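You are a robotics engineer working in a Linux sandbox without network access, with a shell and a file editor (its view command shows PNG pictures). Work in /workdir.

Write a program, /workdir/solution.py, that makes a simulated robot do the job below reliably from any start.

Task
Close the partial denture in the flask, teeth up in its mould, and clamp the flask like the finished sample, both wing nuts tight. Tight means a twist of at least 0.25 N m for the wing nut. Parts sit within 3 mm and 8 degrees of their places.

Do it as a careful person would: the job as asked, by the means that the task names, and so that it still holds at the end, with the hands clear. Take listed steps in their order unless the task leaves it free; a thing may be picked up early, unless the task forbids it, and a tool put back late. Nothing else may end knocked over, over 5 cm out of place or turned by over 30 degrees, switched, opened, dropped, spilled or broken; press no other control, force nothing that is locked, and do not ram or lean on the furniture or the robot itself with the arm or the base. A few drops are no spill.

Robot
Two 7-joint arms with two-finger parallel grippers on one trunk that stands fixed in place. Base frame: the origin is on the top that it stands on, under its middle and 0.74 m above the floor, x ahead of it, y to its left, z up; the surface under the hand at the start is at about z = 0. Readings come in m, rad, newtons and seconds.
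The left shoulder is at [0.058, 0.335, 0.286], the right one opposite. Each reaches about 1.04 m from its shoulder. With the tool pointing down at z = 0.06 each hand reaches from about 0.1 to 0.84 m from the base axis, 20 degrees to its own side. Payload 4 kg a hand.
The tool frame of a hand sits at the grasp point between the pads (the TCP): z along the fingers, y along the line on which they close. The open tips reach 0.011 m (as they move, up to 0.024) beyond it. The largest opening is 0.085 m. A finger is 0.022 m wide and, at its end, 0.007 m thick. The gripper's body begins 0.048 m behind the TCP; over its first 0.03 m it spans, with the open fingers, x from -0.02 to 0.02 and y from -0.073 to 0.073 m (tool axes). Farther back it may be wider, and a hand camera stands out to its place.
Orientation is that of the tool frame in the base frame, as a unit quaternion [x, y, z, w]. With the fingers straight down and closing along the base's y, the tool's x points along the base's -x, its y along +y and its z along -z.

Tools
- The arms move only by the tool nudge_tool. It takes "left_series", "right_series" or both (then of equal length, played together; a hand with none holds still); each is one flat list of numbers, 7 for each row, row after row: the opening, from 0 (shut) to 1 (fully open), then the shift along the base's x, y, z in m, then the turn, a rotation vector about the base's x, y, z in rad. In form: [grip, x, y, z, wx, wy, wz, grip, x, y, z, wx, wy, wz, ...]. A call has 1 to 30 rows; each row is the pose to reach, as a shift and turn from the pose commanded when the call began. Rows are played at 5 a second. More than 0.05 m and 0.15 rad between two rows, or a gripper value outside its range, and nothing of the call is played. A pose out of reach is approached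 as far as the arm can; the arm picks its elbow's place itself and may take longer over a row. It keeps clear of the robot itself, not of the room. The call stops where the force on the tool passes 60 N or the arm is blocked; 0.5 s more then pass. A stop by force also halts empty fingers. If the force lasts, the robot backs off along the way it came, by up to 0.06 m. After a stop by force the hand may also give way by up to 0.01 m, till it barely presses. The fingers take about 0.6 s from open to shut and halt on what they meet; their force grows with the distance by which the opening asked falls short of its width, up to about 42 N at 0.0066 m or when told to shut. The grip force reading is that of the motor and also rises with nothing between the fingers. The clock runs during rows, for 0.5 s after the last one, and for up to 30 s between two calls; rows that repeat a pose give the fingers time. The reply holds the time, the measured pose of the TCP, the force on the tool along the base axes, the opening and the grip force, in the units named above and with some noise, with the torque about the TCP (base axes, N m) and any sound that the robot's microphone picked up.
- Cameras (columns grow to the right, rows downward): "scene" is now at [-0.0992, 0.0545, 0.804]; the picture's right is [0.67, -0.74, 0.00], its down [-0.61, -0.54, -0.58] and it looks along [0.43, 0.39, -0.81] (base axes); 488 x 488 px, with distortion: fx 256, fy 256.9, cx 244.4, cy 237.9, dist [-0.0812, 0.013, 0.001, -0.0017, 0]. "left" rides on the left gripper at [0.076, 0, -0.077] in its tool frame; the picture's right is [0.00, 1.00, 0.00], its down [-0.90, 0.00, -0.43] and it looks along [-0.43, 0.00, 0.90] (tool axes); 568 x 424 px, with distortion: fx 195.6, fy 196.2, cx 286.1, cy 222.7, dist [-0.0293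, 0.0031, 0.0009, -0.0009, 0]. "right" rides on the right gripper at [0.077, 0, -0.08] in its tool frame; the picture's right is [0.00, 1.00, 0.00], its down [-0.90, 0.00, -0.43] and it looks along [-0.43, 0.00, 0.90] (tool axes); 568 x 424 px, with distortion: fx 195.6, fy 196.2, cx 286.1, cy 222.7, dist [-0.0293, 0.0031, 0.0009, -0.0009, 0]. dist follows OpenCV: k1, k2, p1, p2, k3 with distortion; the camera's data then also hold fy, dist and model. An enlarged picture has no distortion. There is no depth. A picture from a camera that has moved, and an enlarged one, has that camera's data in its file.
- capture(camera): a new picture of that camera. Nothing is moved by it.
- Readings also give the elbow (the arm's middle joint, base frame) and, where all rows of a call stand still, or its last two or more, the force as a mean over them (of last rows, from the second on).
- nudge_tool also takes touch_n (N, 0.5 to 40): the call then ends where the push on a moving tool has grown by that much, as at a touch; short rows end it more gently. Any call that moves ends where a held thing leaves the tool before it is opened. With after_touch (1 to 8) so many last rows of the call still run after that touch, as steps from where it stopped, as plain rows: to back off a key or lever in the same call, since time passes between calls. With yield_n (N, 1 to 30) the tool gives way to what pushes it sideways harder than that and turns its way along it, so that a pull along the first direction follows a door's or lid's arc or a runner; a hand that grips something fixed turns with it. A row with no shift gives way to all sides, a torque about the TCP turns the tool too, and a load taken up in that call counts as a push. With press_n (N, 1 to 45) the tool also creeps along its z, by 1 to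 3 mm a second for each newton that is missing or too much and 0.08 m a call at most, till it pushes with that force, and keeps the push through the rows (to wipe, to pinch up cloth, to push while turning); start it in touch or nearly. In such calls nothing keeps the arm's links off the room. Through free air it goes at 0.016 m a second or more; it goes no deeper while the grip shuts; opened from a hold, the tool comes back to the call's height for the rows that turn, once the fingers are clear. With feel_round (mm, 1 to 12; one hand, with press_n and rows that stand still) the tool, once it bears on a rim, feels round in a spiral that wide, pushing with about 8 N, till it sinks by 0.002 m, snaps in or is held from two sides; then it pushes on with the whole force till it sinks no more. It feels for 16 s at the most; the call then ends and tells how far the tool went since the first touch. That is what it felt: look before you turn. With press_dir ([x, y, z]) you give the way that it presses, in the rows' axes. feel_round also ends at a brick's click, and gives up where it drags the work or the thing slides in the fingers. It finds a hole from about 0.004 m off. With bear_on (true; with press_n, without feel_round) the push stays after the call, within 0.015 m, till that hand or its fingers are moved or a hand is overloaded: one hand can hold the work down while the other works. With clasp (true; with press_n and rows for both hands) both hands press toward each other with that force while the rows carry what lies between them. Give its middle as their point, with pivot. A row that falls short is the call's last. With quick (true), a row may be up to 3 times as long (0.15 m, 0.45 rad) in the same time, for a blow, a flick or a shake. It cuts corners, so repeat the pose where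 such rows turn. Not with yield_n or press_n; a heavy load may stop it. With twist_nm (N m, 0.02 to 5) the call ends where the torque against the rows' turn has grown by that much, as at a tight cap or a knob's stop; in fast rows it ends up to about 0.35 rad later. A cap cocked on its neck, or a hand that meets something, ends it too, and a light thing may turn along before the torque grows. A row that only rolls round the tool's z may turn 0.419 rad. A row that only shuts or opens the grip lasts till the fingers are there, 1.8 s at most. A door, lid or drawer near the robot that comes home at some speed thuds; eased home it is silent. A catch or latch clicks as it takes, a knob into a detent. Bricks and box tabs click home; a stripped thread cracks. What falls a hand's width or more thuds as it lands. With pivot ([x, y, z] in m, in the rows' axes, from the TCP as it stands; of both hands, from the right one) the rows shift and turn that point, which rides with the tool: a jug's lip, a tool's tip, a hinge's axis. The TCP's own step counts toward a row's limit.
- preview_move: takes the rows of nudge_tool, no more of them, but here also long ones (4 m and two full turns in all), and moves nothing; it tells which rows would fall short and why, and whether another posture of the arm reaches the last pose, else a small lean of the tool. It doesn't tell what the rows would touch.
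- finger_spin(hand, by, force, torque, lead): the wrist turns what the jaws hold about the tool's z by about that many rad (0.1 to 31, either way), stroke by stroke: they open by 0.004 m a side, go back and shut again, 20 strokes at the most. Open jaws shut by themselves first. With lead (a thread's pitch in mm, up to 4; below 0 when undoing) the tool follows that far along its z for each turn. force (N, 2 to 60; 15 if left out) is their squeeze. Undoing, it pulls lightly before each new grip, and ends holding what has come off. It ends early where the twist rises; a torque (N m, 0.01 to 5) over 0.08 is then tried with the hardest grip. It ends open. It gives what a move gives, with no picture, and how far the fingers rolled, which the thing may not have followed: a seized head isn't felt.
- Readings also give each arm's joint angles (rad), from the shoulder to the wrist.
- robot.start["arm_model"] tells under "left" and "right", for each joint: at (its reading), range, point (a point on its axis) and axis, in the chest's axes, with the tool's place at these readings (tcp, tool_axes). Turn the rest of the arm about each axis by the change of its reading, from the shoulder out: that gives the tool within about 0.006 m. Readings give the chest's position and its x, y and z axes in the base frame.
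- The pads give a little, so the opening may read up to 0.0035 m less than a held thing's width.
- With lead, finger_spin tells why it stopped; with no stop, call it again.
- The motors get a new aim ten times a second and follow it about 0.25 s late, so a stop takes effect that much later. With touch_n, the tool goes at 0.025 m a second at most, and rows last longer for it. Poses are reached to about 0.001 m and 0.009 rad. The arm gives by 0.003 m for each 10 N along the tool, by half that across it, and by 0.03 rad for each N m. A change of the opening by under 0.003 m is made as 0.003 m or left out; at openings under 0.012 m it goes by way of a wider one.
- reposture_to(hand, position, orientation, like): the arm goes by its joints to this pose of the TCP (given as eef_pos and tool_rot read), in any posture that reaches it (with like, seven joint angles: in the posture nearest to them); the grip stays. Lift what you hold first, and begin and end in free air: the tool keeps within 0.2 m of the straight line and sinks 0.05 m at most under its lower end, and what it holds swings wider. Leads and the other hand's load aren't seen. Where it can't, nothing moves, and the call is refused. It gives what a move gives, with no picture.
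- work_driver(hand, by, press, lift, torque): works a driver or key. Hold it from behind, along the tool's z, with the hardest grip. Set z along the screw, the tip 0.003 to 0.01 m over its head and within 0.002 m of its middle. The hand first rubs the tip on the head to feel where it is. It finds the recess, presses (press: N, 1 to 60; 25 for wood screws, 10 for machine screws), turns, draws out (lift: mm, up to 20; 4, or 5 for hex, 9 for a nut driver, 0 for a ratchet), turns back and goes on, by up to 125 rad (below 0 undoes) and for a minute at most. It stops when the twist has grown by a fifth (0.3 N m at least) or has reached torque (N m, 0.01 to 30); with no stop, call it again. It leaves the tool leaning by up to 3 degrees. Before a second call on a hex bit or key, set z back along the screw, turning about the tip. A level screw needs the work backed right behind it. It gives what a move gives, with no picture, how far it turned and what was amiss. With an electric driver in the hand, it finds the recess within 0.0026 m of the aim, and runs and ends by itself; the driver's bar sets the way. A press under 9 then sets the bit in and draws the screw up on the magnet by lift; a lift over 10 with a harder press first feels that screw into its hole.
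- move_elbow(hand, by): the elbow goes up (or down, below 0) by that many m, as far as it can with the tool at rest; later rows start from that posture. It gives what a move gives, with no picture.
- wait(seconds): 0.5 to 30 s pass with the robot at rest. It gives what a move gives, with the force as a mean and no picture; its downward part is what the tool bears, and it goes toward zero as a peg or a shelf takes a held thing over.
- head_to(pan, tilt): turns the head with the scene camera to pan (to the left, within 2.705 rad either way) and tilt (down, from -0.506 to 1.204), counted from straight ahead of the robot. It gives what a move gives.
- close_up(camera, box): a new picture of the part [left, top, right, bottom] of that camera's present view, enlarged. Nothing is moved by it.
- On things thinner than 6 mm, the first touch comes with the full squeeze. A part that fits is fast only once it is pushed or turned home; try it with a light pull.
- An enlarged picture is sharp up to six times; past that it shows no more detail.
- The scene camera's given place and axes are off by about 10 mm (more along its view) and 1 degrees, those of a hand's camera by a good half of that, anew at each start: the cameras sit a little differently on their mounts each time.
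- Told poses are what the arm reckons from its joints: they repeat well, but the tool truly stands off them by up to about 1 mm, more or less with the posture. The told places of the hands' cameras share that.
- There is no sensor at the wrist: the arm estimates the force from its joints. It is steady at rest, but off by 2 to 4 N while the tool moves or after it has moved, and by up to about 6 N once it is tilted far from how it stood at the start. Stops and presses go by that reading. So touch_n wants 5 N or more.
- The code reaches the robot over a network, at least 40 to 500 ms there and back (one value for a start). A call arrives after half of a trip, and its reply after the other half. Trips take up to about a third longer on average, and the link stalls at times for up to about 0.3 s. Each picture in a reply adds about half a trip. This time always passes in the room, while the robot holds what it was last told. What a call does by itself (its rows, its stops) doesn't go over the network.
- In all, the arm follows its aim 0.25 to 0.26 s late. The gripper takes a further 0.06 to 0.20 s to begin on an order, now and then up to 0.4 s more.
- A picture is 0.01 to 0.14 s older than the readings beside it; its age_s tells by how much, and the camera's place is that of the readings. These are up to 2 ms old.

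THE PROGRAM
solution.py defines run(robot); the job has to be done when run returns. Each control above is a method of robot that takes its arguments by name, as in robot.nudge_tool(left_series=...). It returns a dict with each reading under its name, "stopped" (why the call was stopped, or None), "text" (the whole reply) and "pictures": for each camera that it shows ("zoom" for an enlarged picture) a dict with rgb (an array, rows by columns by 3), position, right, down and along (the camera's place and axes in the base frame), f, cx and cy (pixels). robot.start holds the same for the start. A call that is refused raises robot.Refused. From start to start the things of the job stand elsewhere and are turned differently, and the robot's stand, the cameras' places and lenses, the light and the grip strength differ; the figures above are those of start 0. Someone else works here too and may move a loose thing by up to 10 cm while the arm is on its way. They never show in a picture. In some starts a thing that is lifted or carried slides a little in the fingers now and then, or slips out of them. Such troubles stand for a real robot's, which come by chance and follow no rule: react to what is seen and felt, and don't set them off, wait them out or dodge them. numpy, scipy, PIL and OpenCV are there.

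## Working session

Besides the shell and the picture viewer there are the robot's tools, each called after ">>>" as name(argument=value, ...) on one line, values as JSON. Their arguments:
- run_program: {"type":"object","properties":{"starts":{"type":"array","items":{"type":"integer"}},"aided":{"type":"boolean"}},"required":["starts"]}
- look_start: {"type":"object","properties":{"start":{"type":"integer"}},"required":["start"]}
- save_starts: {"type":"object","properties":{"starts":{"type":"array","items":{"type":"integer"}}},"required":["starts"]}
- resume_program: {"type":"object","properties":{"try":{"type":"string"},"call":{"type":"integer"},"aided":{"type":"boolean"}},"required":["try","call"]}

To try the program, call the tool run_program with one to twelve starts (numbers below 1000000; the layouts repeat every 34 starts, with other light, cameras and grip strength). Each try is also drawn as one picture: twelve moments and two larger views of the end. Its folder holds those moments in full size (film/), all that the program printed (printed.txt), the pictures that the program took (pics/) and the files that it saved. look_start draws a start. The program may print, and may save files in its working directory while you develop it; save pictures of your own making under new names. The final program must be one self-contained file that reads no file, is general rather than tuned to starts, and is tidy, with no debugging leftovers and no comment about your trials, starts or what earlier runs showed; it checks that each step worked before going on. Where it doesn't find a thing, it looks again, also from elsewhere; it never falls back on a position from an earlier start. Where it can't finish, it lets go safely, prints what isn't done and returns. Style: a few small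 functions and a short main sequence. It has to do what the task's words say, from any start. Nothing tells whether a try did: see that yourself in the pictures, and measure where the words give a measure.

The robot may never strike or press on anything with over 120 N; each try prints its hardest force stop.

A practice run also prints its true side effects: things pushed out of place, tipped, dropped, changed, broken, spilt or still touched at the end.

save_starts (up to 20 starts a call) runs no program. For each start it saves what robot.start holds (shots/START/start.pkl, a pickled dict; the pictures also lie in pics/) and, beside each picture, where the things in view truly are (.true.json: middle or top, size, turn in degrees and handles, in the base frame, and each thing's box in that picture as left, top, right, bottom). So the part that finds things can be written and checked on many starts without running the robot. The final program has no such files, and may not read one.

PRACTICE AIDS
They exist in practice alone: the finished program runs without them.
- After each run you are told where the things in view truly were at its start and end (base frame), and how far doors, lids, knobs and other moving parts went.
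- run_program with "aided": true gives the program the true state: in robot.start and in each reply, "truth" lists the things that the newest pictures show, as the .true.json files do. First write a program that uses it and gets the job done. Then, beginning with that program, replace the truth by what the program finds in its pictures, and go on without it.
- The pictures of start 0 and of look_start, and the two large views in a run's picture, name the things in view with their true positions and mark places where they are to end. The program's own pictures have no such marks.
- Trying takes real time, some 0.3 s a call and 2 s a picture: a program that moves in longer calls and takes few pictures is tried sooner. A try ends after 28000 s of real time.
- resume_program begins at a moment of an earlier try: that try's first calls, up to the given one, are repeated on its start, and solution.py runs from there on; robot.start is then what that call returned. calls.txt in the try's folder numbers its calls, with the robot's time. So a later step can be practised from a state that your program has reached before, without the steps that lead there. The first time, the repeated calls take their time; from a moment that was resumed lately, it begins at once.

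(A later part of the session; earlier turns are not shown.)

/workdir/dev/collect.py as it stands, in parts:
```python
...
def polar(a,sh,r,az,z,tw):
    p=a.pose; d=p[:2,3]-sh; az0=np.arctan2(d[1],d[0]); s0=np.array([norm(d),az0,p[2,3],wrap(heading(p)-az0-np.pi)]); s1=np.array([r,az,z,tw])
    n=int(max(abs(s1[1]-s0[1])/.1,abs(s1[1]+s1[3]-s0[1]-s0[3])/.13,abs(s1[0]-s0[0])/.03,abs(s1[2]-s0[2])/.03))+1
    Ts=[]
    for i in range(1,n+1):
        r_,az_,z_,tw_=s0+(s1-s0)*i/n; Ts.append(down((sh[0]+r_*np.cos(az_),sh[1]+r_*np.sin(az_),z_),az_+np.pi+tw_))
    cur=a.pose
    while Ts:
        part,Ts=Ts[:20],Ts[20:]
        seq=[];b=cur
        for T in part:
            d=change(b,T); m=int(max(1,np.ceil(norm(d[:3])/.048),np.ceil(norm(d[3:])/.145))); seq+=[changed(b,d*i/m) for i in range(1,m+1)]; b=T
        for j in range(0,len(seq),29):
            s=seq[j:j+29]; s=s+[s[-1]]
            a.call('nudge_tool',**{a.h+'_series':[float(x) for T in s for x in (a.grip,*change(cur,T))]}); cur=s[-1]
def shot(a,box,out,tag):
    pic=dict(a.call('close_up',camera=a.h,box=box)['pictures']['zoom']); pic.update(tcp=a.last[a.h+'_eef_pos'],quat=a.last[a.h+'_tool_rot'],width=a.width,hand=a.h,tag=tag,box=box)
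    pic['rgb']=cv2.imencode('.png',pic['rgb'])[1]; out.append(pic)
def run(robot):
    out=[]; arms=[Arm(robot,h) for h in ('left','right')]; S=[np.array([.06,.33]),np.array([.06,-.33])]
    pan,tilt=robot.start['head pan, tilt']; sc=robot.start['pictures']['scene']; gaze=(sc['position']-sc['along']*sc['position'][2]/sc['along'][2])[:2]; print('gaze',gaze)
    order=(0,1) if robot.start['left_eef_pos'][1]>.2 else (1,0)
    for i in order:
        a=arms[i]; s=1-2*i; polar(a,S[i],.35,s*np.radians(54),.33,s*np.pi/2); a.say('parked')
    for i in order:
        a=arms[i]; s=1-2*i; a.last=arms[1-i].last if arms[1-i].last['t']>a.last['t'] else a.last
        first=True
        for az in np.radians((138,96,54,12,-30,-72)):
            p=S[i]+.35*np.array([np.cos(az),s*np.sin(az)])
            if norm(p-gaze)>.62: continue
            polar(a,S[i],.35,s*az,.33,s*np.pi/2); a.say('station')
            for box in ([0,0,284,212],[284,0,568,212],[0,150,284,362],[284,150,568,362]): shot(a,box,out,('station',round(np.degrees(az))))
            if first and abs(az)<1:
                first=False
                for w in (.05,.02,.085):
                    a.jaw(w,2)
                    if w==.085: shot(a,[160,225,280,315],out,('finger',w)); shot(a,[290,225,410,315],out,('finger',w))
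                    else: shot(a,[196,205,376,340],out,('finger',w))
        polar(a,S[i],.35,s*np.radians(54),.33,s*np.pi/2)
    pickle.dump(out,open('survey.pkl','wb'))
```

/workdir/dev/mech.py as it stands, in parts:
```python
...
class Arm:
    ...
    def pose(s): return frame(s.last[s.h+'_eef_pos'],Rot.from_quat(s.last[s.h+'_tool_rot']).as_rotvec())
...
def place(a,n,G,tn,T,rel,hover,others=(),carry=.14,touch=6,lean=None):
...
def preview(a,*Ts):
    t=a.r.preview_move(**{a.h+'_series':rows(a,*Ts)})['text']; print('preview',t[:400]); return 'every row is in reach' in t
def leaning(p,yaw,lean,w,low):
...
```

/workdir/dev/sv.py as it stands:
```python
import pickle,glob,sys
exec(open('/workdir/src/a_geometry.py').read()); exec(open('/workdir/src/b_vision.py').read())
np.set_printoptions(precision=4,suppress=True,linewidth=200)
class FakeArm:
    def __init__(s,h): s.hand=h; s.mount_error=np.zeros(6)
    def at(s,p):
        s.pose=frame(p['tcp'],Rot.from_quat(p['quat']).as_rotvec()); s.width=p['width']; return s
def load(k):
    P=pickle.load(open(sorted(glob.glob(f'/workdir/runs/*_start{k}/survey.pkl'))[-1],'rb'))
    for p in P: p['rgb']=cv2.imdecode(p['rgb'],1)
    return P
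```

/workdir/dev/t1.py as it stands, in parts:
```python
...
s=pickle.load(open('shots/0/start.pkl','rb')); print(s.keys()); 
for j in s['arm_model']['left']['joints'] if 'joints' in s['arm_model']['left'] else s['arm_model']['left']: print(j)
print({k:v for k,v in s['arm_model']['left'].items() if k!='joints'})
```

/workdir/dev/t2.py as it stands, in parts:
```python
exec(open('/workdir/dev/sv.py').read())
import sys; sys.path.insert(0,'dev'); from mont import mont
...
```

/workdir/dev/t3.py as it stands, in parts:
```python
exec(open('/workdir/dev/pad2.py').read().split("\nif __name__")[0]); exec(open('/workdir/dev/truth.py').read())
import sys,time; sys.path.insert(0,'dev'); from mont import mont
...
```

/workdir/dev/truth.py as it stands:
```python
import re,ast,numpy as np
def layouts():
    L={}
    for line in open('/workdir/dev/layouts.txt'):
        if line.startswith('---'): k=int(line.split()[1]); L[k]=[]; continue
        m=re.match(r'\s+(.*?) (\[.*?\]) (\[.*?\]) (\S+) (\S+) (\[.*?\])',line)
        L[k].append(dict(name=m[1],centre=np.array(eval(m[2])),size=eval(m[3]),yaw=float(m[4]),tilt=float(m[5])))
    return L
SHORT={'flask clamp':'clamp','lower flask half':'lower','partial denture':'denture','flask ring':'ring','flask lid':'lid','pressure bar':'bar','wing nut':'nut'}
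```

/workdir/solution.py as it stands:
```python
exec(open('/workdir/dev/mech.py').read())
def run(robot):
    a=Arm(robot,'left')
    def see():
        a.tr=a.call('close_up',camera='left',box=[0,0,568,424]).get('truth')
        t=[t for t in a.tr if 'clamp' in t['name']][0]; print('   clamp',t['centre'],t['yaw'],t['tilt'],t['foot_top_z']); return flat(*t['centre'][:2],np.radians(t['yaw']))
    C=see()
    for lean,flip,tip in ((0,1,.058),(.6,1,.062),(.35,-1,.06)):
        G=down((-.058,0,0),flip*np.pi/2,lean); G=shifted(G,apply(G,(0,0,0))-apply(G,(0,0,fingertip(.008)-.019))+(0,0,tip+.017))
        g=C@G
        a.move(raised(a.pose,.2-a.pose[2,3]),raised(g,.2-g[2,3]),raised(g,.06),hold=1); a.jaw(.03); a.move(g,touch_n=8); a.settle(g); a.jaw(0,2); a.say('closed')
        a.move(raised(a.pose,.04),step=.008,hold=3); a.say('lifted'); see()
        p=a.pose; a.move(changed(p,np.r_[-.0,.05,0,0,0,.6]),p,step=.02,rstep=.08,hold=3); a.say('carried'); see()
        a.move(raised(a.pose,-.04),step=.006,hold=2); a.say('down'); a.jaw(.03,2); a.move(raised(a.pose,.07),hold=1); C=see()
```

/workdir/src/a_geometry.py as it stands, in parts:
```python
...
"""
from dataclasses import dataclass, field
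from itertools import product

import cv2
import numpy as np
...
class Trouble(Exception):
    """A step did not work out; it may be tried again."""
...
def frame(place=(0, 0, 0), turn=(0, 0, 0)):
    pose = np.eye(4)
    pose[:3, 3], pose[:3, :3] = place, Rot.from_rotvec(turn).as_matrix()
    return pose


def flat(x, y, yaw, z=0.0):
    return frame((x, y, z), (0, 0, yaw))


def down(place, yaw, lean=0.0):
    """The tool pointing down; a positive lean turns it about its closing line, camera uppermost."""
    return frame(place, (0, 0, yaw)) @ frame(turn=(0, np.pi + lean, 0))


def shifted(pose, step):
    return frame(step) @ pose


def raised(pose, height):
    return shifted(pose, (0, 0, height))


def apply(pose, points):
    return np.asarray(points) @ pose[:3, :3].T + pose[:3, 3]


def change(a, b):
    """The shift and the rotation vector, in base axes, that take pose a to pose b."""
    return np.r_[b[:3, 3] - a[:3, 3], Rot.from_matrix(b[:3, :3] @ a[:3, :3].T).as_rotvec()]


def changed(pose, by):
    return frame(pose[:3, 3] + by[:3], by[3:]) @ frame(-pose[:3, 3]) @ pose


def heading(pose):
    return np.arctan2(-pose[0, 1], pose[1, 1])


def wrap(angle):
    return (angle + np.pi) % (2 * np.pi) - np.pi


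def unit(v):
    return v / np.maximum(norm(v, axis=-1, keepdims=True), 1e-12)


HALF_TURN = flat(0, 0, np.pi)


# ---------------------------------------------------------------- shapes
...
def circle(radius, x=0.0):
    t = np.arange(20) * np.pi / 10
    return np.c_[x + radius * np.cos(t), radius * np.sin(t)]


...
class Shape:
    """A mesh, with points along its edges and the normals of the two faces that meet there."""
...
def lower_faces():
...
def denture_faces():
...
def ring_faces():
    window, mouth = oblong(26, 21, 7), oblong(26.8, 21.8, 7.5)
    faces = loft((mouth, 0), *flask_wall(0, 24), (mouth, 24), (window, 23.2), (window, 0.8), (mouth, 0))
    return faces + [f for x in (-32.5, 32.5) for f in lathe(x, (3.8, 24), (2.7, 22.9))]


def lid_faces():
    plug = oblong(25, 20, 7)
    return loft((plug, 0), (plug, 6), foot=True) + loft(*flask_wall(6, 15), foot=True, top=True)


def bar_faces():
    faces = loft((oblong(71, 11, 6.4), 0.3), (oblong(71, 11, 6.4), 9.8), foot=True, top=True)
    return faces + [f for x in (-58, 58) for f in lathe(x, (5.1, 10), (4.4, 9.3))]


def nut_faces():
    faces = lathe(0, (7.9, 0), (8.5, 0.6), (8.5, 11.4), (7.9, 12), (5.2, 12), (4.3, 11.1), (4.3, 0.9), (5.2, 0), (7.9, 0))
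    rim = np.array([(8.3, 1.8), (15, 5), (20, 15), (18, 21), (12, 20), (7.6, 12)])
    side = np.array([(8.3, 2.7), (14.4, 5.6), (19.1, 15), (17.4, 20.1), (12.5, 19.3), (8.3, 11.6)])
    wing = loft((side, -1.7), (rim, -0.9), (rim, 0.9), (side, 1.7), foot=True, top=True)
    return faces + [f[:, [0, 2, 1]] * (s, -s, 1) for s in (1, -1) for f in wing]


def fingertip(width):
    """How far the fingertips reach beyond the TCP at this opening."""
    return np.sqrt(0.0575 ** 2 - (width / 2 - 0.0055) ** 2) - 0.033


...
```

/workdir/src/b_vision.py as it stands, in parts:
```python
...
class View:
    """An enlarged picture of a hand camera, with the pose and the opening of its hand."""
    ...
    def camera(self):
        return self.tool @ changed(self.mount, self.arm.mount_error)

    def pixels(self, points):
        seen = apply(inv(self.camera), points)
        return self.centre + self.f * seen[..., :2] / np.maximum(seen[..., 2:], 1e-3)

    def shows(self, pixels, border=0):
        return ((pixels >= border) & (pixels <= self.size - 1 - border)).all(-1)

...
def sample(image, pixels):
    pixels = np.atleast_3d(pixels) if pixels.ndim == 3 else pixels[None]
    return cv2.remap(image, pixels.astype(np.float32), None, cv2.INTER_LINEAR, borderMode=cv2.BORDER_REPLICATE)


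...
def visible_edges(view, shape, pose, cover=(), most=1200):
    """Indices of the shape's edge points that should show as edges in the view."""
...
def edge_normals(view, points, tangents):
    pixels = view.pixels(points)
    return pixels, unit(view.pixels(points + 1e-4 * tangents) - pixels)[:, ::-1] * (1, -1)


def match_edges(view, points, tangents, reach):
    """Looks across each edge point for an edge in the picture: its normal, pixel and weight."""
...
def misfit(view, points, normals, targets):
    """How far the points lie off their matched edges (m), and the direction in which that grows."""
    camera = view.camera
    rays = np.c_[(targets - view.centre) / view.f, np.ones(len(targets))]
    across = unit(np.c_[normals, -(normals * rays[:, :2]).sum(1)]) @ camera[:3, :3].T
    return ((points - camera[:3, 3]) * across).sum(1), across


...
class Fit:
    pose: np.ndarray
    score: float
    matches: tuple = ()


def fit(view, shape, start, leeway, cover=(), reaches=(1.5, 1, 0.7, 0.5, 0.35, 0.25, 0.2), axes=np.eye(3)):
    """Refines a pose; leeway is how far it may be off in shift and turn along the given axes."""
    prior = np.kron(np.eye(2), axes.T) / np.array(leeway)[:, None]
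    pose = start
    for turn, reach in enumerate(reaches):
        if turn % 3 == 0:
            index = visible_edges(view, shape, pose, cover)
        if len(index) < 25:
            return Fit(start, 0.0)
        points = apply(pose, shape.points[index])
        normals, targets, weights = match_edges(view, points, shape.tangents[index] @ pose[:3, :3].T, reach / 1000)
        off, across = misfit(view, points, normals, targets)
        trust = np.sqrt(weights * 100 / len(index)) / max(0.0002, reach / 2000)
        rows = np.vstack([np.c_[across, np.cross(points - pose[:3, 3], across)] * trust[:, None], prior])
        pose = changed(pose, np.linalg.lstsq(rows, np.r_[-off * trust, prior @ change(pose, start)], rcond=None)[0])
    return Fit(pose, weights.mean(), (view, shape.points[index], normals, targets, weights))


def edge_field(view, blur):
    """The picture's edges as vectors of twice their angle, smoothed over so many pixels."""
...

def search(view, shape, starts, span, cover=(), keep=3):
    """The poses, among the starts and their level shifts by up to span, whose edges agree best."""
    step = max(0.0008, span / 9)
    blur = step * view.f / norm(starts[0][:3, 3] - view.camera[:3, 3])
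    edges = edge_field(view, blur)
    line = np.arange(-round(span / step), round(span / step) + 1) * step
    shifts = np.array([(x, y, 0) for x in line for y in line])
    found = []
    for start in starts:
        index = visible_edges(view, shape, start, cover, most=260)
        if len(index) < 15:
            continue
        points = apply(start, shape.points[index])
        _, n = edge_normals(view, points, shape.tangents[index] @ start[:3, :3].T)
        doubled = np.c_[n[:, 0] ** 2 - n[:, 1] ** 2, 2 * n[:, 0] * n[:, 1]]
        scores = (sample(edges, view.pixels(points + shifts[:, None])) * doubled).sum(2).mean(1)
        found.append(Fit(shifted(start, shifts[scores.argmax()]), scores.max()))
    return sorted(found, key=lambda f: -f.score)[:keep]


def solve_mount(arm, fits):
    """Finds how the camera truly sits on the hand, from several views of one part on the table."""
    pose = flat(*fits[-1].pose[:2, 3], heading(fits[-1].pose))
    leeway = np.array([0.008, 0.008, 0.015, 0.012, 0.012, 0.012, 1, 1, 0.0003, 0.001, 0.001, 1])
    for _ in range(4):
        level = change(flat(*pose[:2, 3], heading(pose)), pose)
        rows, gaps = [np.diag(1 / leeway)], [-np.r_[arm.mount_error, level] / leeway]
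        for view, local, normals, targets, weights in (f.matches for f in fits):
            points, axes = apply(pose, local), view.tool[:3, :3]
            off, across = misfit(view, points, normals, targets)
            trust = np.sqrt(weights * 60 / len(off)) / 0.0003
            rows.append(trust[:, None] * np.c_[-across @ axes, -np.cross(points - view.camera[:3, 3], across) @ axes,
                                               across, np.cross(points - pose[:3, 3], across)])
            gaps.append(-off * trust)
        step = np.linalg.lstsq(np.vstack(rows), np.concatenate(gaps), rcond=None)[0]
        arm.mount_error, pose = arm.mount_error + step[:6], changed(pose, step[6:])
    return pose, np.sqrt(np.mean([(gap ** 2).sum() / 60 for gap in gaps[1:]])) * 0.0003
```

```bash
cd /workdir && python - <<'E'
s=open('src/a_geometry.py').read()
s=s.replace('''from dataclasses import dataclass, field
from itertools import product
''','''from dataclasses import dataclass
from functools import cache
from itertools import islice, product
''')
s=s.replace('''def fingertip(width):''','''def stack_faces(count):
    """The clamp with so many parts of the flask in it."""
    layers = ((clamp_faces, 0), (lower_faces, 12), (denture_faces, 30), (ring_faces, 34), (lid_faces, 52), (bar_faces, 67))
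    return [face + (0, 0, z) for faces, z in layers[:count + 1] if faces is not denture_faces for face in faces()]


def fingertip(width):''')
s+='''

def pad_edges(width):
    """Points and tangents, in the tool frame, of the edges of both finger pads that the camera sees."""
    lines = [((10.9, y, -4.9), (10.9, y, -37.5)) for y in (0.05, 1.55, 6.65)]
    lines += [((10.9, y, -37.5), (-10.9, y, -37.5)) for y in (0, 1.5)]
    lines += [((-10.9, 0.05, -4.9), (-10.9, 0.05, -37.5)), ((6, 0.07, 0), (-6, 0.07, 0)),
              ((10.23, 0.07, -2.45), (10.23, 6.7, -2.45))]
    a, b = np.array(lines).transpose(1, 0, 2) / 1000
    points = (a + np.linspace(0.08, 0.92, 14)[:, None, None] * (b - a)).reshape(-1, 3)
    pad = frame((0, width / 2, fingertip(width) - 0.019), (0, PAD_PITCH, 0)) @ frame((0, 0, 0.019))
    points, tangents = apply(pad, points), np.tile(unit(b - a), (14, 1))
    return np.vstack([points, points * (1, -1, 1)]), np.vstack([tangents, tangents * (1, -1, 1)])
'''
s=s.replace("HALF_TURN = flat(0, 0, np.pi)\n","HALF_TURN = flat(0, 0, np.pi)\nPAD_PITCH = -0.006\n")
open('src/a_geometry.py','w').write(s)
s=open('src/b_vision.py').read()
open('dev/solve_mount.py','w').write(s[s.index('def solve_mount'):])
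s=s[:s.index('def search(')]+'''def agreement(view, edges, points, tangents, shifts):
    """For each shift of the edge points, how well they agree with the picture's edge field."""
    _, n = edge_normals(view, points, tangents)
    doubled = np.c_[n[:, 0] ** 2 - n[:, 1] ** 2, 2 * n[:, 0] * n[:, 1]]
    return (sample(edges, view.pixels(points + shifts[:, None])) * doubled).sum(2).mean(1)


def level_shifts(span, step):
    line = np.arange(-round(span / step), round(span / step) + 1) * step
    return np.array([(x, y, 0) for x in line for y in line])


def search(view, shape, starts, span, leeway, cover=(), keep=3, axes=np.eye(3)):
    """The best fit near any of the starts, each of which may be off by span on the level."""
    step = max(0.0008, span / 9)
    edges = edge_field(view, step * view.f / norm(starts[0][:3, 3] - view.camera[:3, 3]))
    shifts, found = level_shifts(span, step), []
    for start in starts:
        index = visible_edges(view, shape, start, cover, most=260)
        if len(index) >= 15:
            scores = agreement(view, edges, apply(start, shape.points[index]),
                               shape.tangents[index] @ start[:3, :3].T, shifts)
            found.append(Fit(shifted(start, shifts[scores.argmax()]), scores.max()))
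    found.sort(key=lambda f: -f.score)
    fits = [fit(view, shape, f.pose, leeway, cover, axes) for f in found[:keep]]
    return max(fits, key=lambda f: f.score, default=Fit(starts[0], 0.0))


def find_mount(arm, views):
    """Works out how the camera truly sits on the hand, from pictures of the finger pads."""
    pads = [(view, apply(view.tool, points), tangents @ view.tool[:3, :3].T)
            for view in views for points, tangents in [pad_edges(view.width)]]
    view, points, tangents = pads[0]
    arm.mount_error, edges = np.zeros(6), edge_field(view, 5)
    shifts = np.vstack([level_shifts(0.021, 0.001) + (0, 0, z) for z in np.arange(-9, 10) * 0.003])
    arm.mount_error[:3] = shifts[agreement(view, edges, points, tangents, -shifts @ view.tool[:3, :3].T).argmax()]
    for reach in (1, 1, 0.7, 0.5, 0.4, 0.3, 0.2, 0.2, 0.15, 0.15):
        rows, gaps, found = [25 * np.eye(6)[3:]], [-25 * arm.mount_error[3:]], []
        for view, points, tangents in pads:
            normals, targets, weights = match_edges(view, points, tangents, reach / 1000)
            off, across = misfit(view, points, normals, targets)
            trust = 1000 * np.sqrt(weights / np.hypot(1, off / 0.0001))
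            axes, lever = view.tool[:3, :3], points - view.camera[:3, 3]
            rows.append(trust[:, None] * np.c_[across @ axes, np.cross(lever, across) @ axes])
            gaps.append(off * trust)
            found.append(weights.mean())
        arm.mount_error += np.linalg.lstsq(np.vstack(rows), np.concatenate(gaps), rcond=None)[0]
    return np.mean(found)
'''
s=s.replace('''def fit(view, shape, start, leeway, cover=(), reaches=(1.5, 1, 0.7, 0.5, 0.35, 0.25, 0.2), axes=np.eye(3)):''','''def fit(view, shape, start, leeway, cover=(), axes=np.eye(3)):''')
s=s.replace("enumerate(reaches):","enumerate((1.5, 1, 0.7, 0.5, 0.35, 0.25, 0.2)):")
s=s.replace('''    pixels = np.atleast_3d(pixels) if pixels.ndim == 3 else pixels[None]
''','')
s=s.replace('''    score: float
    matches: tuple = ()
''','''    score: float
''').replace("return Fit(pose, weights.mean(), (view, shape.points[index], normals, targets, weights))","return Fit(pose, weights.mean())")
open('src/b_vision.py','w').write(s)
E
cat > dev/t4.py <<'E'
exec(open('/workdir/dev/sv.py').read()); exec(open('/workdir/dev/truth.py').read())
from scipy.optimize import least_squares
import time
SH={n:Shape(f(),s) for n,f,s in (('lower',lower_faces,1.3),('ring',ring_faces,1.3),('lid',lid_faces,1),('bar',bar_faces,1),('clamp',clamp_faces,1.5))}
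L=layouts(); PAD_PITCH=float(sys.argv[1])
for k in (0,13,20):
    A=load(k)
    for h in ('left','right'):
        a=FakeArm(h); PV=[View(a.at(p),p) for p in A if p['tag'][0]=='finger' and p['hand']==h][:2]
        if not PV: continue
        t=time.time(); sc=find_mount(a,PV); e0=a.mount_error.copy(); t=time.time()-t; V=[View(a.at(p),p) for p in A if p['tag'][0]=='station' and p['hand']==a.hand]
        fits=[]
        for t in L[k]:
            n=SHORT.get(t['name'])
            if n not in SH: continue
            T=flat(*t['centre'][:2],np.radians(t['yaw']))
            for v in V:
                if not v.shows(v.pixels(apply(T,SH[n].points[::20])),5).all(): continue
                f=search(v,SH[n],[T],.008,(.01,.01,.0005,.002,.002,.05))
                if f.score>.4:
                    i=visible_edges(v,SH[n],f.pose); fits.append((T,f,v,SH[n].points[i],*match_edges(v,apply(f.pose,SH[n].points[i]),SH[n].tangents[i]@f.pose[:3,:3].T,.0005)))
        d=np.array([change(T,f.pose)[:2] for T,f,*_ in fits])*1e3
        def g(x):
            a.mount_error=x/1e3
            return np.concatenate([misfit(v,apply(T,p),n,t)[0]*np.sqrt(w/len(w))*1e3 for T,f,v,p,n,t,w in fits]+[(x[:3]-e0[:3]*1e3)/1.5])
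        s=least_squares(g,e0*1e3); print(k,h,round(sc,2),len(fits),'max',np.abs(d).max(0).round(1),(e0*1e3).round(1),'diff',(s.x-e0*1e3).round(1))
E
python dev/t4.py 0; python dev/t4.py -0.006
```

```text
Traceback (most recent call last):
  File "/workdir/dev/t4.py", line 11, in <module>
    t=time.time(); sc=find_mount(a,PV); e0=a.mount_error.copy(); t=time.time()-t; V=[View(a.at(p),p) for p in A if p['tag'][0]=='station' and p['hand']==a.hand]
                      ~~~~~~~~~~^^^^^^
  File "<string>", line 158, in find_mount
  File "<string>", line 127, in agreement
  File "<string>", line 32, in sample
cv2.error: OpenCV(4.12.0) /io/opencv/modules/imgproc/src/imgwarp.cpp:1713: error: (-215:Assertion failed) dst.cols < SHRT_MAX && dst.rows < SHRT_MAX && src.cols < SHRT_MAX && src.rows < SHRT_MAX in function 'remap'

Traceback (most recent call last):
  File "/workdir/dev/t4.py", line 11, in <module>
    t=time.time(); sc=find_mount(a,PV); e0=a.mount_error.copy(); t=time.time()-t; V=[View(a.at(p),p) for p in A if p['tag'][0]=='station' and p['hand']==a.hand]
                      ~~~~~~~~~~^^^^^^
  File "<string>", line 158, in find_mount
  File "<string>", line 127, in agreement
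  File "<string>", line 32, in sample
cv2.error: OpenCV(4.12.0) /io/opencv/modules/imgproc/src/imgwarp.cpp:1713: error: (-215:Assertion failed) dst.cols < SHRT_MAX && dst.rows < SHRT_MAX && src.cols < SHRT_MAX && src.rows < SHRT_MAX in function 'remap'
```

```bash
cd /workdir && python - <<'E'
s=open('src/b_vision.py').read()
a=s.index("    shifts = np.vstack([level_shifts(0.021"); b=s.index("    for reach in (1, 1, 0.7")
s=s[:a]+'''    shifts = np.array([level_shifts(0.021, 0.001) + (0, 0, z) for z in np.arange(-9, 10) * 0.003])
    scores = [agreement(view, edges, points, tangents, -layer @ view.tool[:3, :3].T) for layer in shifts]
    arm.mount_error[:3] = shifts.reshape(-1, 3)[np.argmax(scores)]
'''+s[b:]
open('src/b_vision.py','w').write(s)
E
python dev/t4.py 0; python dev/t4.py -0.006
```

```text
0 left 0.77 18 max [3.8 2.4] [  2.7   6.2 -17.3  10.6  -5.2  -9. ] diff [-0.1  0.6 -0.3 -1.7 -0.2  3.5]
0 right 0.81 4 max [2.2 3.4] [-1.9 -0.  -0.1 15.2  5.7 -3.3] diff [-0.3 -0.1  0.2 -2.3 -0.8 -1.9]
13 right 0.86 24 max [2.8 2.5] [-6.4  3.4  4.5 -6.7  3.1 -0.4] diff [-0.3 -0.4  0.   1.5 -3.3 -2.9]
20 left 0.78 9 max [2.3 4.1] [-0.5 -1.7 -0.3  2.8 -1.4 -5.5] diff [-0.4  0.1 -0.  -2.5 -3.3  1.7]
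20 right 0.77 14 max [1.6 4.7] [-0.2  2.1  5.   6.8  3.3 -1.5] diff [-0.7  0.3 -0.3  2.1 -0.7 -1.7]
0 left 0.77 18 max [6.1 3.2] [  3.    6.2 -17.   10.5  -8.7  -8.9] diff [-0.2  0.6 -0.5 -1.6  2.4  3. ]
0 right 0.81 4 max [1.2 3.9] [-1.6 -0.   0.2 15.2  1.8 -3.4] diff [-0.3 -0.1  0.2 -2.   2.7 -2.1]
13 right 0.86 24 max [4.6 2.2] [-6.1  3.4  4.8 -6.7 -1.5 -0.4] diff [-0.3 -0.4 -0.1  1.3  0.6 -2.8]
20 left 0.78 9 max [2.2 2.8] [-0.1 -1.8 -0.   2.8 -5.5 -5.6] diff [-0.5  0.1 -0.1 -2.4  0.1  1.8]
20 right 0.77 14 max [2.5 7.3] [ 0.1  2.1  5.4  6.8 -0.9 -1.4] diff [-0.7  0.3 -0.4  2.   2.9 -1.7]
```

```bash
cd /workdir && python - <<'E'
s=open('src/a_geometry.py').read()
s=s.replace("PAD_PITCH = -0.006\n","")
a=s.index("    pad = frame((0, width / 2"); b=s.index("    return np.vstack([points, points * (1, -1, 1)])")
s=s[:a]+"    points, tangents = points + (0, width / 2, fingertip(width)), np.tile(unit(b - a), (14, 1))\n"+s[b:]
s+='''

@cache
def hand_points(width):
    """Points on the fingers, the gripper's body, its camera and the wrist, in the tool frame."""
    y, tip = 500 * width, 1000 * fingertip(width)
    finger = [(x, y + out, tip - back) for x, back in ((-6, 0), (6, 0), *product((-11, 11), (5, 15, 25, 35))) for out in (0, 8)]
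    links = [(x, k * (y + out), tip - back) for x in (-20, -10, 0, 10, 20) for out, back in ((24, 42), (31, 58), (31, 78))
             for k in (np.linspace(0, 1, 8) if back > 50 else (0.6, 0.8, 1))]
    body = [(*p, -back) for back in range(85, 360, 15) for p in circle(38 if back < 170 else 48)]
    camera = [(*(p + (81, 0)), -88 + 30 * np.sin(up)) for up in np.linspace(-1.4, 1.4, 9) for p in circle(30 * np.cos(up))]
    side = np.array(finger + links)
    return np.vstack([side, side * (1, -1, 1), body, camera]) / 1000
'''
open('src/a_geometry.py','w').write(s)
E
cat > src/c_arm.py <<'E'


# ---------------------------------------------------------------- the arms

HAND = 0.309        # from the wrist's centre to the TCP
WIDEST = 0.085


def between(a, b, step, swing):
    """Poses on the straight way from a to b, b included."""
    by = change(a, b)
    count = int(max(norm(by[:3]) / step, norm(by[3:]) / swing)) + 1
    return [changed(a, by * i / count) for i in range(1, count + 1)]


class Arm:
    def __init__(self, robot, name):
        self.robot, self.name, self.readings = robot, name, robot.start
        self.column = np.array(robot.start["arm_model"][name]["point"][0][:2])
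        self.side = np.sign(self.column[1])
        self.opening, self.mount_error, self.calibrated = WIDEST, np.zeros(6), False
        self.load = self.grip = None

    def call(self, control, **arguments):
        reply = getattr(self.robot, control)(**arguments)
        if f"{self.name}_width" in reply:
            self.readings = reply
        return reply

    def read(self, what):
        return self.readings[f"{self.name}_{what}"]

    @property
    def pose(self):
        return frame(self.read("eef_pos"), Rot.from_quat(self.read("tool_rot")).as_rotvec())

    @property
    def width(self):
        return self.read("width")

    def series(self, steps):
        return {f"{self.name}_series": [float(v) for step in steps for v in (self.opening / WIDEST, *step)]}

    def nudge(self, steps, **options):
        """Plays one call's rows and tells whether it was stopped; raises Trouble if the load is lost."""
        stopped = self.call("nudge_tool", **self.series(steps), **options)["stopped"]
        if self.load and self.width < self.grip.width - 0.005:
            part, self.load = self.load, None
            part.pose, part.seen = self.pose @ inv(self.grip.pose), False
            raise Trouble(f"the {part.kind.name} slipped out of the fingers")
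        return stopped

    def play(self, poses, **options):
        start = self.pose
        for i in range(0, len(poses), 20):
            if self.nudge([change(start, pose) for pose in poses[i:i + 20]], **options):
                return True
            start = poses[i:i + 20][-1]
        return False

    def follow(self, poses, **options):
        """Goes through the poses, and raises Trouble unless it arrives."""
        stopped = self.play(poses + poses[-1:], **options)
        gap = change(self.pose, poses[-1])
        if stopped or norm(gap[:3]) > 0.005 or norm(gap[3:]) > 0.04:
            raise Trouble(f"the {self.name} hand was held up on its way")

    def move(self, goal, step=0.03, **options):
        self.follow(between(self.pose, goal, step, 0.12), **options)

    def settle(self, goal):
        for _ in range(3):
            gap = change(self.pose, goal)
            if norm(gap[:3]) > 0.0003 or norm(gap[3:]) > 0.004:
                self.move(goal)

    def sink(self, depth, touch=6, step=0.003):
        """Goes straight down, until it touches something at the latest."""
        return self.play(between(self.pose, raised(self.pose, -depth), step, 1), touch_n=touch)

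    def jaws(self, opening):
        self.opening = min(opening, WIDEST)
        self.nudge(np.zeros((2, 6)))

    def picture(self, box):
        return View(self, self.call("close_up", camera=self.name, box=[float(v) for v in box])["pictures"]["zoom"])

    def look(self, points, margin=12):
        """An enlarged picture of the place where these points are."""
        whole = self.robot.start["pictures"][self.name]
        axes = np.array([whole["right"], whole["down"], whole["along"]])
        then = frame(self.robot.start[f"{self.name}_eef_pos"],
                     Rot.from_quat(self.robot.start[f"{self.name}_tool_rot"]).as_rotvec())
        seen = (apply(then, apply(inv(self.pose), points) - self.mount_error[:3]) - whole["position"]) @ axes.T
        size = np.array(whole["rgb"].shape[1::-1])
        pixels = np.clip((whole["cx"], whole["cy"]) + whole["f"] * seen[:, :2] / np.maximum(seen[:, 2:], 0.01), 0, size)
        half = size * min(0.5, max(1 / 12, *((np.ptp(pixels, axis=0) / 2 + margin) / size)))
        middle = np.clip((pixels.min(0) + pixels.max(0)) / 2, half, size - half)
        return self.picture(np.r_[middle - half, middle + half])

    def calibrate(self):
        views = []
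        for opening in (0.05, 0.02):
            self.jaws(opening)
            views.append(self.look(apply(self.pose, pad_edges(opening)[0]), margin=30))
        self.jaws(WIDEST)
        self.calibrated = find_mount(self, views) > 0.5

    def polar(self, pose):
        """The wrist's radius and bearing about the column, the TCP's height, the tool's twist and lean."""
        x, y = apply(pose, (0, 0, -HAND))[:2] - self.column
        bearing = np.arctan2(y, x)
        return np.array([np.hypot(x, y), bearing, pose[2, 3], wrap(heading(pose) - bearing - np.pi),
                         np.arctan2(pose[2, 0], -pose[2, 2])])

    def pose_at(self, radius, bearing, height, twist, lean):
        turn = down((0, 0, 0), bearing + np.pi + twist, lean)
        x, y = self.column + radius * np.array([np.cos(bearing), np.sin(bearing)]) + HAND * turn[:2, 2]
        return shifted(turn, (x, y, height))

    def station(self, degrees):
        """A pose high over the table, for looking round or for waiting."""
        return self.pose_at(0.35, self.side * np.radians(degrees), 0.33, self.side * np.pi / 2, 0)

    def reaches(self, *paths):
        """Whether the arm can follow these paths one after the other."""
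        poses = [path[i] for path in paths for i in np.unique(np.linspace(0, len(path) - 1, 15).astype(int))]
        reply = self.robot.preview_move(**self.series([change(self.pose, pose) for pose in poses]))
        return "every row is in reach" in reply["text"]
E
cat > src/d_scene.py <<'E'


# ---------------------------------------------------------------- the parts

STUDS = (-0.058, 0.058)
ON_SIDE = frame((0, 0, 0.0085), (np.pi / 2, 0, 0)) @ frame((0, 0, -0.0105))


@dataclass(eq=False)
class Kind:
    name: str
    shape: Shape
    width: float = 0.0              # between the fingers, across the part
    length: float = 0.0             # between the fingers, along it; 0 where it can't be held so
    tip: float = 0.0                # the fingertips' height over its foot
    seat: float = 0.0               # its foot's height over that of the part that it goes onto
    symmetric: bool = True
    rests: tuple = (np.eye(4),)     # the ways in which it may lie on the table


@cache
def stack(count):
    return Kind("clamp", Shape(stack_faces(count), 1.3), 0.008, tip=0.058)


CLAMP = stack(0)
SAMPLE = Kind("finished sample", stack(5).shape)
LOWER = Kind("lower flask half", Shape(lower_faces(), 0.9), 0.056, 0.078, 0.007, 0.012)
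DENTURE = Kind("denture", Shape(denture_faces(), 0.5), 0.0135, 0.036, 0.0045, 0.018, symmetric=False)
RING = Kind("flask ring", Shape(ring_faces(), 0.9), 0.056, 0.078, 0.006, 0.022)
LID = Kind("flask lid", Shape(lid_faces(), 0.7), 0.056, 0.078, 0.007, 0.018)
BAR = Kind("pressure bar", Shape(bar_faces(), 0.8), 0.022, 0, 0.002, 0.067)
NUT = Kind("wing nut", Shape(nut_faces(), 0.5), 0.017, 0.04, 0.005, 0.0175, rests=(ON_SIDE, np.eye(4)))
ON_TABLE = (0.01, 0.01, 0.001, 0.004, 0.004, 0.2)


@dataclass(eq=False)
class Part:
    kind: Kind
    base: "Part" = None     # the part that it goes onto
    pose: np.ndarray = None
    seen: bool = False      # its pose is believed to be right
    seated: bool = False

    @property
    def points(self):
        return apply(self.pose, self.kind.shape.points)

    @property
    def mesh(self):
        return apply(self.pose, self.kind.shape.triangles)

    @property
    def upright(self):
        return self.pose[2, 2] > 0.9


# ---------------------------------------------------------------- the map of the table

CELL, CORNER, CELLS = 0.003, np.array([-0.6, -1.2]), (540, 800)
LEVELS = (0.005, 0.012, 0.02, 0.03, 0.045, 0.06, 0.08, 0.1, 0.12, 0.15, 0.17)
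UNSEEN = 0.18


def cells(points):
    index = np.clip(np.round((points[..., :2] - CORNER) / CELL).astype(int), 0, np.array(CELLS) - 1)
    return index[..., 0], index[..., 1]


def grown(grid, by):
    size = 2 * round(by / CELL) + 1
    return cv2.dilate(grid, cv2.getStructuringElement(cv2.MORPH_ELLIPSE, (size, size)))


def painted(mesh, grid=None, corner=CORNER):
    """A grid that holds the height of these triangles over each cell."""
    grid = np.zeros(CELLS, np.float32) if grid is None else grid
    for triangle in mesh[np.argsort(mesh[:, :, 2].max(1))]:
        corners = np.round((triangle[:, 1::-1] - corner[::-1]) / CELL * 16).astype(np.int32)
        cv2.fillConvexPoly(grid, corners, float(triangle[:, 2].max()), shift=4)
    return grid


def bare_table(view):
    """Which pixels show the bare table: smooth, and of the blue that most of it has."""
    red, green, blue = np.log(view.image + 4).transpose(2, 0, 1)
    tint = np.dstack([blue - red, green - (red + blue) / 2, blue])
    bluish = (tint[..., 0] > 0.25) & (np.abs(tint[..., 1]) < 0.08) & (blue > 4)
    if bluish.mean() < 0.02:
        return np.zeros(blue.shape, np.uint8)
    off = cv2.GaussianBlur(tint, (0, 0), 1) - np.median(tint[bluish], axis=0)
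    smooth = cv2.morphologyEx(blue, cv2.MORPH_GRADIENT, np.ones((3, 3))) < 0.1
    bare = smooth & (np.abs(off[..., 0]) < 0.14) & (np.abs(off[..., 1]) < 0.04) & (off[..., 2] > -0.6)
    return cv2.morphologyEx(bare.astype(np.uint8), cv2.MORPH_OPEN, np.ones((7, 7)))


def carve(views):
    """For each cell, the lowest height through which some view shows the bare table."""
    heights = np.full(CELLS, UNSEEN, np.float32)
    i, j = np.ogrid[:CELLS[0], :CELLS[1]]
    for view in views:
        view.bare = bare_table(view)
        lens = np.array([[view.f, 0, view.centre[0]], [0, view.f, view.centre[1]], [0, 0, 1]]) @ inv(view.camera)[:3]
        for z in LEVELS:
            m = lens @ np.array([[0, CELL, CORNER[0]], [CELL, 0, CORNER[1]], [0, 0, z], [0, 0, 1]])
            free = cv2.warpPerspective(view.bare, m, CELLS[::-1], flags=cv2.INTER_NEAREST | cv2.WARP_INVERSE_MAP)
            heights[(free > 0) & (m[2, 0] * j + m[2, 1] * i + m[2, 2] > 0) & (heights > z)] = z
    return np.where(heights > LEVELS[0], heights, 0)


@cache
def stencils(kind, rest):
    """For each heading, a filter that answers to the part's outline with bare table round it."""
    result = []
    for yaw in np.radians(np.arange(0, 360 if rest is kind.rests else 180, 10)):
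        mesh = apply(flat(0, 0, yaw) @ kind.rests[rest], kind.shape.triangles)
        half = round(np.abs(mesh[..., :2]).max() / CELL) + 6
        height = painted(mesh, np.zeros((2 * half + 1,) * 2, np.float32), np.full(2, -half * CELL))
        core, rim = height > 0.15 * height.max(), (grown(height, 0.012) > 0) & (grown(height, 0.006) == 0)
        result.append((yaw, (core / core.sum() - rim / rim.sum()).astype(np.float32)))
    return result


def likely_poses(occupied, kind, rest, most=6):
    """Where the map shows something with the outline of such a part, and how clearly."""
    yaws, filters = zip(*stencils(kind, rest))
    answers = np.array([cv2.filter2D(occupied, -1, f) for f in filters])
    best = answers.max(0)
    for _ in range(most):
        i, j = np.unravel_index(best.argmax(), CELLS)
        if best[i, j] > 0.4:
            yield flat(*(CORNER + CELL * np.array([i, j])), yaws[answers[:, i, j].argmax()]), best[i, j]
        cv2.circle(best, (int(j), int(i)), 8, 0, -1)


def clearness(view, place, radius):
    """How good a view is of this place: near, steep, and with bare table to be seen round it."""
    pixels = view.pixels(np.c_[circle(radius) + place[:2], np.zeros(20)])
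    if not view.shows(view.pixels(place), 15):
        return 0
    inside = view.shows(pixels)
    bare = view.bare[tuple(pixels[inside].round().astype(int).T[::-1])].sum() / 20
    return bare ** 2 * view.camera[2, 3] / norm(view.camera[:3, 3] - place) ** 2


def examine(views, kind, rest, guess):
    """Fits a part to the clearest views of a place."""
    radius = norm(kind.shape.points[:, :2], axis=1).max() + 0.008
    chosen = sorted(views, key=lambda view: -clearness(view, guess[:3, 3], radius))[:2]
    turns = np.radians((-8, 0, 8) if kind.width > 0.02 or kind.length == 0 else range(-40, 41, 10))
    starts = [guess @ flat(0, 0, turn + flip) @ kind.rests[rest] for turn in turns for flip in (0, np.pi)]
    fits = [search(view, kind.shape, starts, 0.007, ON_TABLE, keep=2) for view in chosen]
    return Fit(max(fits, key=lambda f: f.score).pose, np.mean([f.score for f in fits]))
E
cat > dev/t5.py <<'E'
exec(open('/workdir/dev/sv.py').read()); exec(open('/workdir/dev/truth.py').read())
exec(open('/workdir/src/d_scene.py').read())
import time
L=layouts()
for k in map(int,sys.argv[1:]):
    A=load(k); V=[]
    for h in ('left','right'):
        a=FakeArm(h); PV=[View(a.at(p),p) for p in A if p['tag'][0]=='finger' and p['hand']==h][:2]
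        if PV: find_mount(a,PV); V+=[View(a.at(p),p) for p in A if p['tag'][0]=='station' and p['hand']==h]
    t=time.time(); H=carve(V); occ=(H>0).astype(np.float32); print('---',k,round(time.time()-t,1))
    for kind in (CLAMP,SAMPLE,LOWER,RING,LID,BAR,DENTURE,NUT):
        for rest in range(len(kind.rests)):
            t=time.time(); out=[]
            for g,sc in likely_poses(occ,kind,rest):
                f=examine(V,kind,rest,g); tr=min(L[k],key=lambda t:norm(t['centre'][:2]-g[:2,3])); d=norm(tr['centre'][:2]-apply(f.pose,kind.shape.points).mean(0)[:2])
                out.append(f"{SHORT.get(tr['name'],tr['name'][-6:]) if d<.04 else '?'} {sc:.2f}/{f.score:.2f}"+(f" [{d*1e3:.0f} {(np.degrees(np.arctan2(f.pose[1,0],f.pose[0,0]))-tr['yaw']+90)%360-90:.0f}]" if SHORT.get(tr['name'],'sample') in kind.name else ''))
            print(kind.name[-7:],rest,round(time.time()-t,1),' | '.join(out))
E
python dev/t5.py 0 13 20
```

```text
--- 0 0.8
clamp 0 1.6 clamp 0.98/0.64 [0 1] | ? 0.96/0.30 | ? 0.90/0.21 | sample 0.88/0.37 | ? 0.84/0.08 | ? 0.83/0.12
 sample 0 2.2 clamp 0.95/0.39 | ? 0.93/0.30 [278 -24] | ? 0.90/0.23 [372 92] | sample 0.87/0.51 [1 180] | ? 0.84/0.09 [385 -50] | ? 0.83/0.10
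sk half 0 2.0 lower 0.92/0.73 [2 0] | lid 0.91/0.33 | ? 0.81/0.28 | ? 0.80/0.28 | ring 0.76/0.64 | ? 0.68/0.29
sk ring 0 1.7 lid 0.69/0.36 | lower 0.69/0.64 | ring 0.66/0.73 [3 -0] | ? 0.58/0.30 | ? 0.58/0.27 | ? 0.52/0.30
ask lid 0 1.5 lower 0.92/0.70 | lid 0.91/0.67 [1 180] | ? 0.81/0.50 | ? 0.80/0.49 | ring 0.76/0.68 | ? 0.68/0.41
ure bar 0 1.9 bar 0.96/0.65 [1 180] | bar 0.73/0.47 [15 0] | bar 0.71/0.45 [17 180] | ? 0.56/0.34 [41 1] | ? 0.56/0.42 | sample 0.55/0.27
denture 0 3.2 denture 0.97/0.60 [2 -2] | nut 0.96/0.40 | nut 0.92/0.37 | ? 0.78/0.27 | ? 0.75/0.33 | ? 0.75/0.33
ing nut 0 2.3 nut 0.96/0.63 [6 0] | nut 0.96/0.50 [4 -1] | denture 0.88/0.41 | ? 0.76/0.38 | ? 0.75/0.44 | ? 0.68/0.16
ing nut 1 2.3 denture 0.97/0.42 | nut 0.93/0.38 [1 184] | nut 0.88/0.31 [6 152] | ? 0.78/0.29 | ? 0.76/0.36 | ? 0.72/0.24
--- 13 0.6
clamp 0 1.5 sample 0.99/0.47 | ? 0.86/0.20 | ? 0.79/0.12 | sample 0.74/0.29 | ze box 0.74/0.22 | clamp 0.73/0.67 [2 180]
 sample 0 1.9 sample 0.98/0.72 [1 180] | ? 0.85/0.23 | e sign 0.84/0.20 [14 -1] | e sign 0.81/0.22 [25 180] | ? 0.80/0.11 | sample 0.76/0.32 [16 180]
sk half 0 1.5 lid 0.98/0.33 | lower 0.94/0.78 [1 -0] | ring 0.80/0.65 | e sign 0.80/0.26 | e sign 0.79/0.28 | ? 0.61/0.11
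sk ring 0 1.3 ring 0.85/0.71 [0 0] | lid 0.73/0.32 | lower 0.71/0.68 | e sign 0.59/0.30 | e sign 0.59/0.34 | clamp 0.50/0.41
ask lid 0 1.3 lid 0.98/0.79 [2 0] | lower 0.94/0.72 | ring 0.80/0.71 | e sign 0.79/0.54 | e sign 0.79/0.51 | ? 0.61/0.24 [146 135]
ure bar 0 1.3 bar 1.00/0.81 [3 -0] | bar 0.74/0.54 [20 180] | bar 0.73/0.58 [15 -0] | sample 0.58/0.42 | ? 0.58/0.41 [41 180] | ? 0.57/0.43 [40 -0]
denture 0 2.3 denture 0.98/0.70 [3 0] | nut 0.97/0.44 | nut 0.93/0.45 | clamp 0.82/0.43 | ? 0.76/0.37 | ? 0.73/0.49
ing nut 0 2.1 denture 0.83/0.41 | nut 0.79/0.70 [2 0] | nut 0.76/0.78 [2 -1] | clamp 0.73/0.37 | ? 0.73/0.34 | ? 0.69/0.33
ing nut 1 2.1 denture 0.95/0.42 | nut 0.91/0.44 [3 37] | nut 0.87/0.39 [3 -47] | clamp 0.79/0.43 | ? 0.72/0.29 | ? 0.71/0.36
--- 20 0.9
clamp 0 1.5 clamp 0.93/0.53 [3 -2] | sample 0.93/0.41 | ? 0.92/0.12 | ze box 0.83/0.24 | ? 0.83/0.13 | ce tub 0.82/0.19
 sample 0 1.6 sample 0.93/0.49 [3 0] | ? 0.91/0.11 | e sign 0.82/0.19 [9 1] | ? 0.82/0.11 | ze box 0.78/0.32 [5 179] | ? 0.78/0.11
sk half 0 1.4 lid 1.00/0.33 | e sign 0.81/0.27 | e sign 0.81/0.31 | lower 0.78/0.77 [1 0] | ring 0.74/0.66 | ? 0.69/0.28
sk ring 0 1.3 lid 0.74/0.35 | ring 0.73/0.75 [1 -0] | e sign 0.60/0.35 | e sign 0.60/0.30 | lower 0.59/0.75 | clamp 0.54/0.36
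ask lid 0 1.3 lid 1.00/0.79 [2 180] | e sign 0.81/0.50 | e sign 0.81/0.51 | lower 0.78/0.54 | ring 0.74/0.73 | ? 0.69/0.35
ure bar 0 1.2 bar 0.98/0.67 [9 0] | bar 0.74/0.47 [21 180] | bar 0.73/0.59 [15 0] | ? 0.70/0.15 | ? 0.61/0.20 | ? 0.60/0.14
denture 0 2.1 denture 0.98/0.66 [3 1] | nut 0.96/0.42 | nut 0.94/0.39 | ? 0.77/0.13 | ? 0.74/0.31 | ? 0.73/0.39
ing nut 0 1.8 nut 0.97/0.58 [5 1] | denture 0.87/0.44 | nut 0.81/0.71 [4 -1] | ? 0.79/0.32 | ? 0.76/0.09 | ? 0.73/0.45
ing nut 1 1.9 denture 0.95/0.47 | nut 0.91/0.41 [4 129] | nut 0.91/0.38 [5 147] | ? 0.76/0.05 | ? 0.75/0.35 | ? 0.74/0.22
```

```bash
cd /workdir && ls runs/012*/ | head; grep -h "place(a" runs/*/solution.py | sort | uniq -c | cut -c1-260 | head -20; cat > dev/t6.py <<'E'
exec(open('/workdir/dev/sv.py').read()); exec(open('/workdir/dev/truth.py').read())
exec(open('/workdir/src/d_scene.py').read())
L=layouts(); PR={'clamp':(0,0,12),'finished sample':(0,19,67),'lower':(0,14,22),'ring':(0,0,12),'lid':(0,0,15),'bar':(0,0,10),'denture':(0,0,8),'nut':(0,2,10)}; R={}
for k in (0,13,20):
    A=load(k); V=[]
    for h in ('left','right'):
        a=FakeArm(h); PV=[View(a.at(p),p) for p in A if p['tag'][0]=='finger' and p['hand']==h][:2]
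        if PV: find_mount(a,PV); V+=[View(a.at(p),p) for p in A if p['tag'][0]=='station' and p['hand']==h]
    carve(V)
    for t in L[k]:
        n=SHORT.get(t['name'],t['name'])
        if n not in PR: continue
        T=flat(*t['centre'][:2],np.radians(t['yaw']))
        for v in sorted(V,key=lambda v:-clearness(v,T[:3,3],t['size'][0]*.55+.008))[:2]:
            P=np.array([(x,y,PR[n][2]*1e-3) for x in np.linspace(-1,1,7)*t['size'][0]*.25 for y in np.linspace(-1,1,7)*t['size'][1]*.3])
            c=np.log(sample(v.image,v.pixels(apply(T,P))[None])[0]+4); R.setdefault(n,[]).append(np.mean(c[:,0]-c[:,2]))
for n in R: print(n,np.round(R[n],2))
E
python dev/t6.py
```

```text
calls.txt
film
film.png
pics
printed.txt
solution.py
v001_nut_on.pkl
v002_nut_on.pkl
v003_nut_on.pkl
v004_nut_on.pkl
      1     G,C=place(a,'bar',G,'clamp',C,flat(0,0,0,.067),(.05,.034),others=[('lower',inv(C)@L),('ring',flat(0,0,0,.034)),('lid',inv(C)@D)],carry=.17)
      1     G,C=place(a,'lower',G,'clamp',clamp.pose,flat(0,0,np.pi,.012),(.03,.008))
      1     G,L=place(a,'denture',G,'lower',L,flat(0,0,0,.0163),(.025,.010),others=[('clamp',inv(L)@C)])
      1     G,L=place(a,'ring',G,'lower',L,flat(0,0,np.pi,.022),(.030,.014),others=[('clamp',inv(L)@C)])
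      1     G,R=place(a,'lid',G,'ring',R,flat(0,0,0,.018),(.030,.010),others=[('clamp',inv(R)@C)])
clamp [-0.31 -0.34 -0.51 -0.44 -0.42 -0.38]
lower [0.29 0.17 0.13 0.12 0.18 0.22]
denture [0.19 0.19 0.05 0.06 0.1  0.1 ]
ring [-0.35  0.43 -0.5  -0.37 -0.23 -0.37]
lid [0.97 0.98 0.83 0.86 0.87 0.93]
bar [-0.03 -0.02 -0.14 -0.13 -0.11 -0.09]
nut [-0.19 -0.08 -0.11 -0.11 -0.26 -0.19 -0.24 -0.25 -0.21 -0.21 -0.19 -0.21]
finished sample [0.39 0.39 0.19 0.16 0.31 0.1 ]
```

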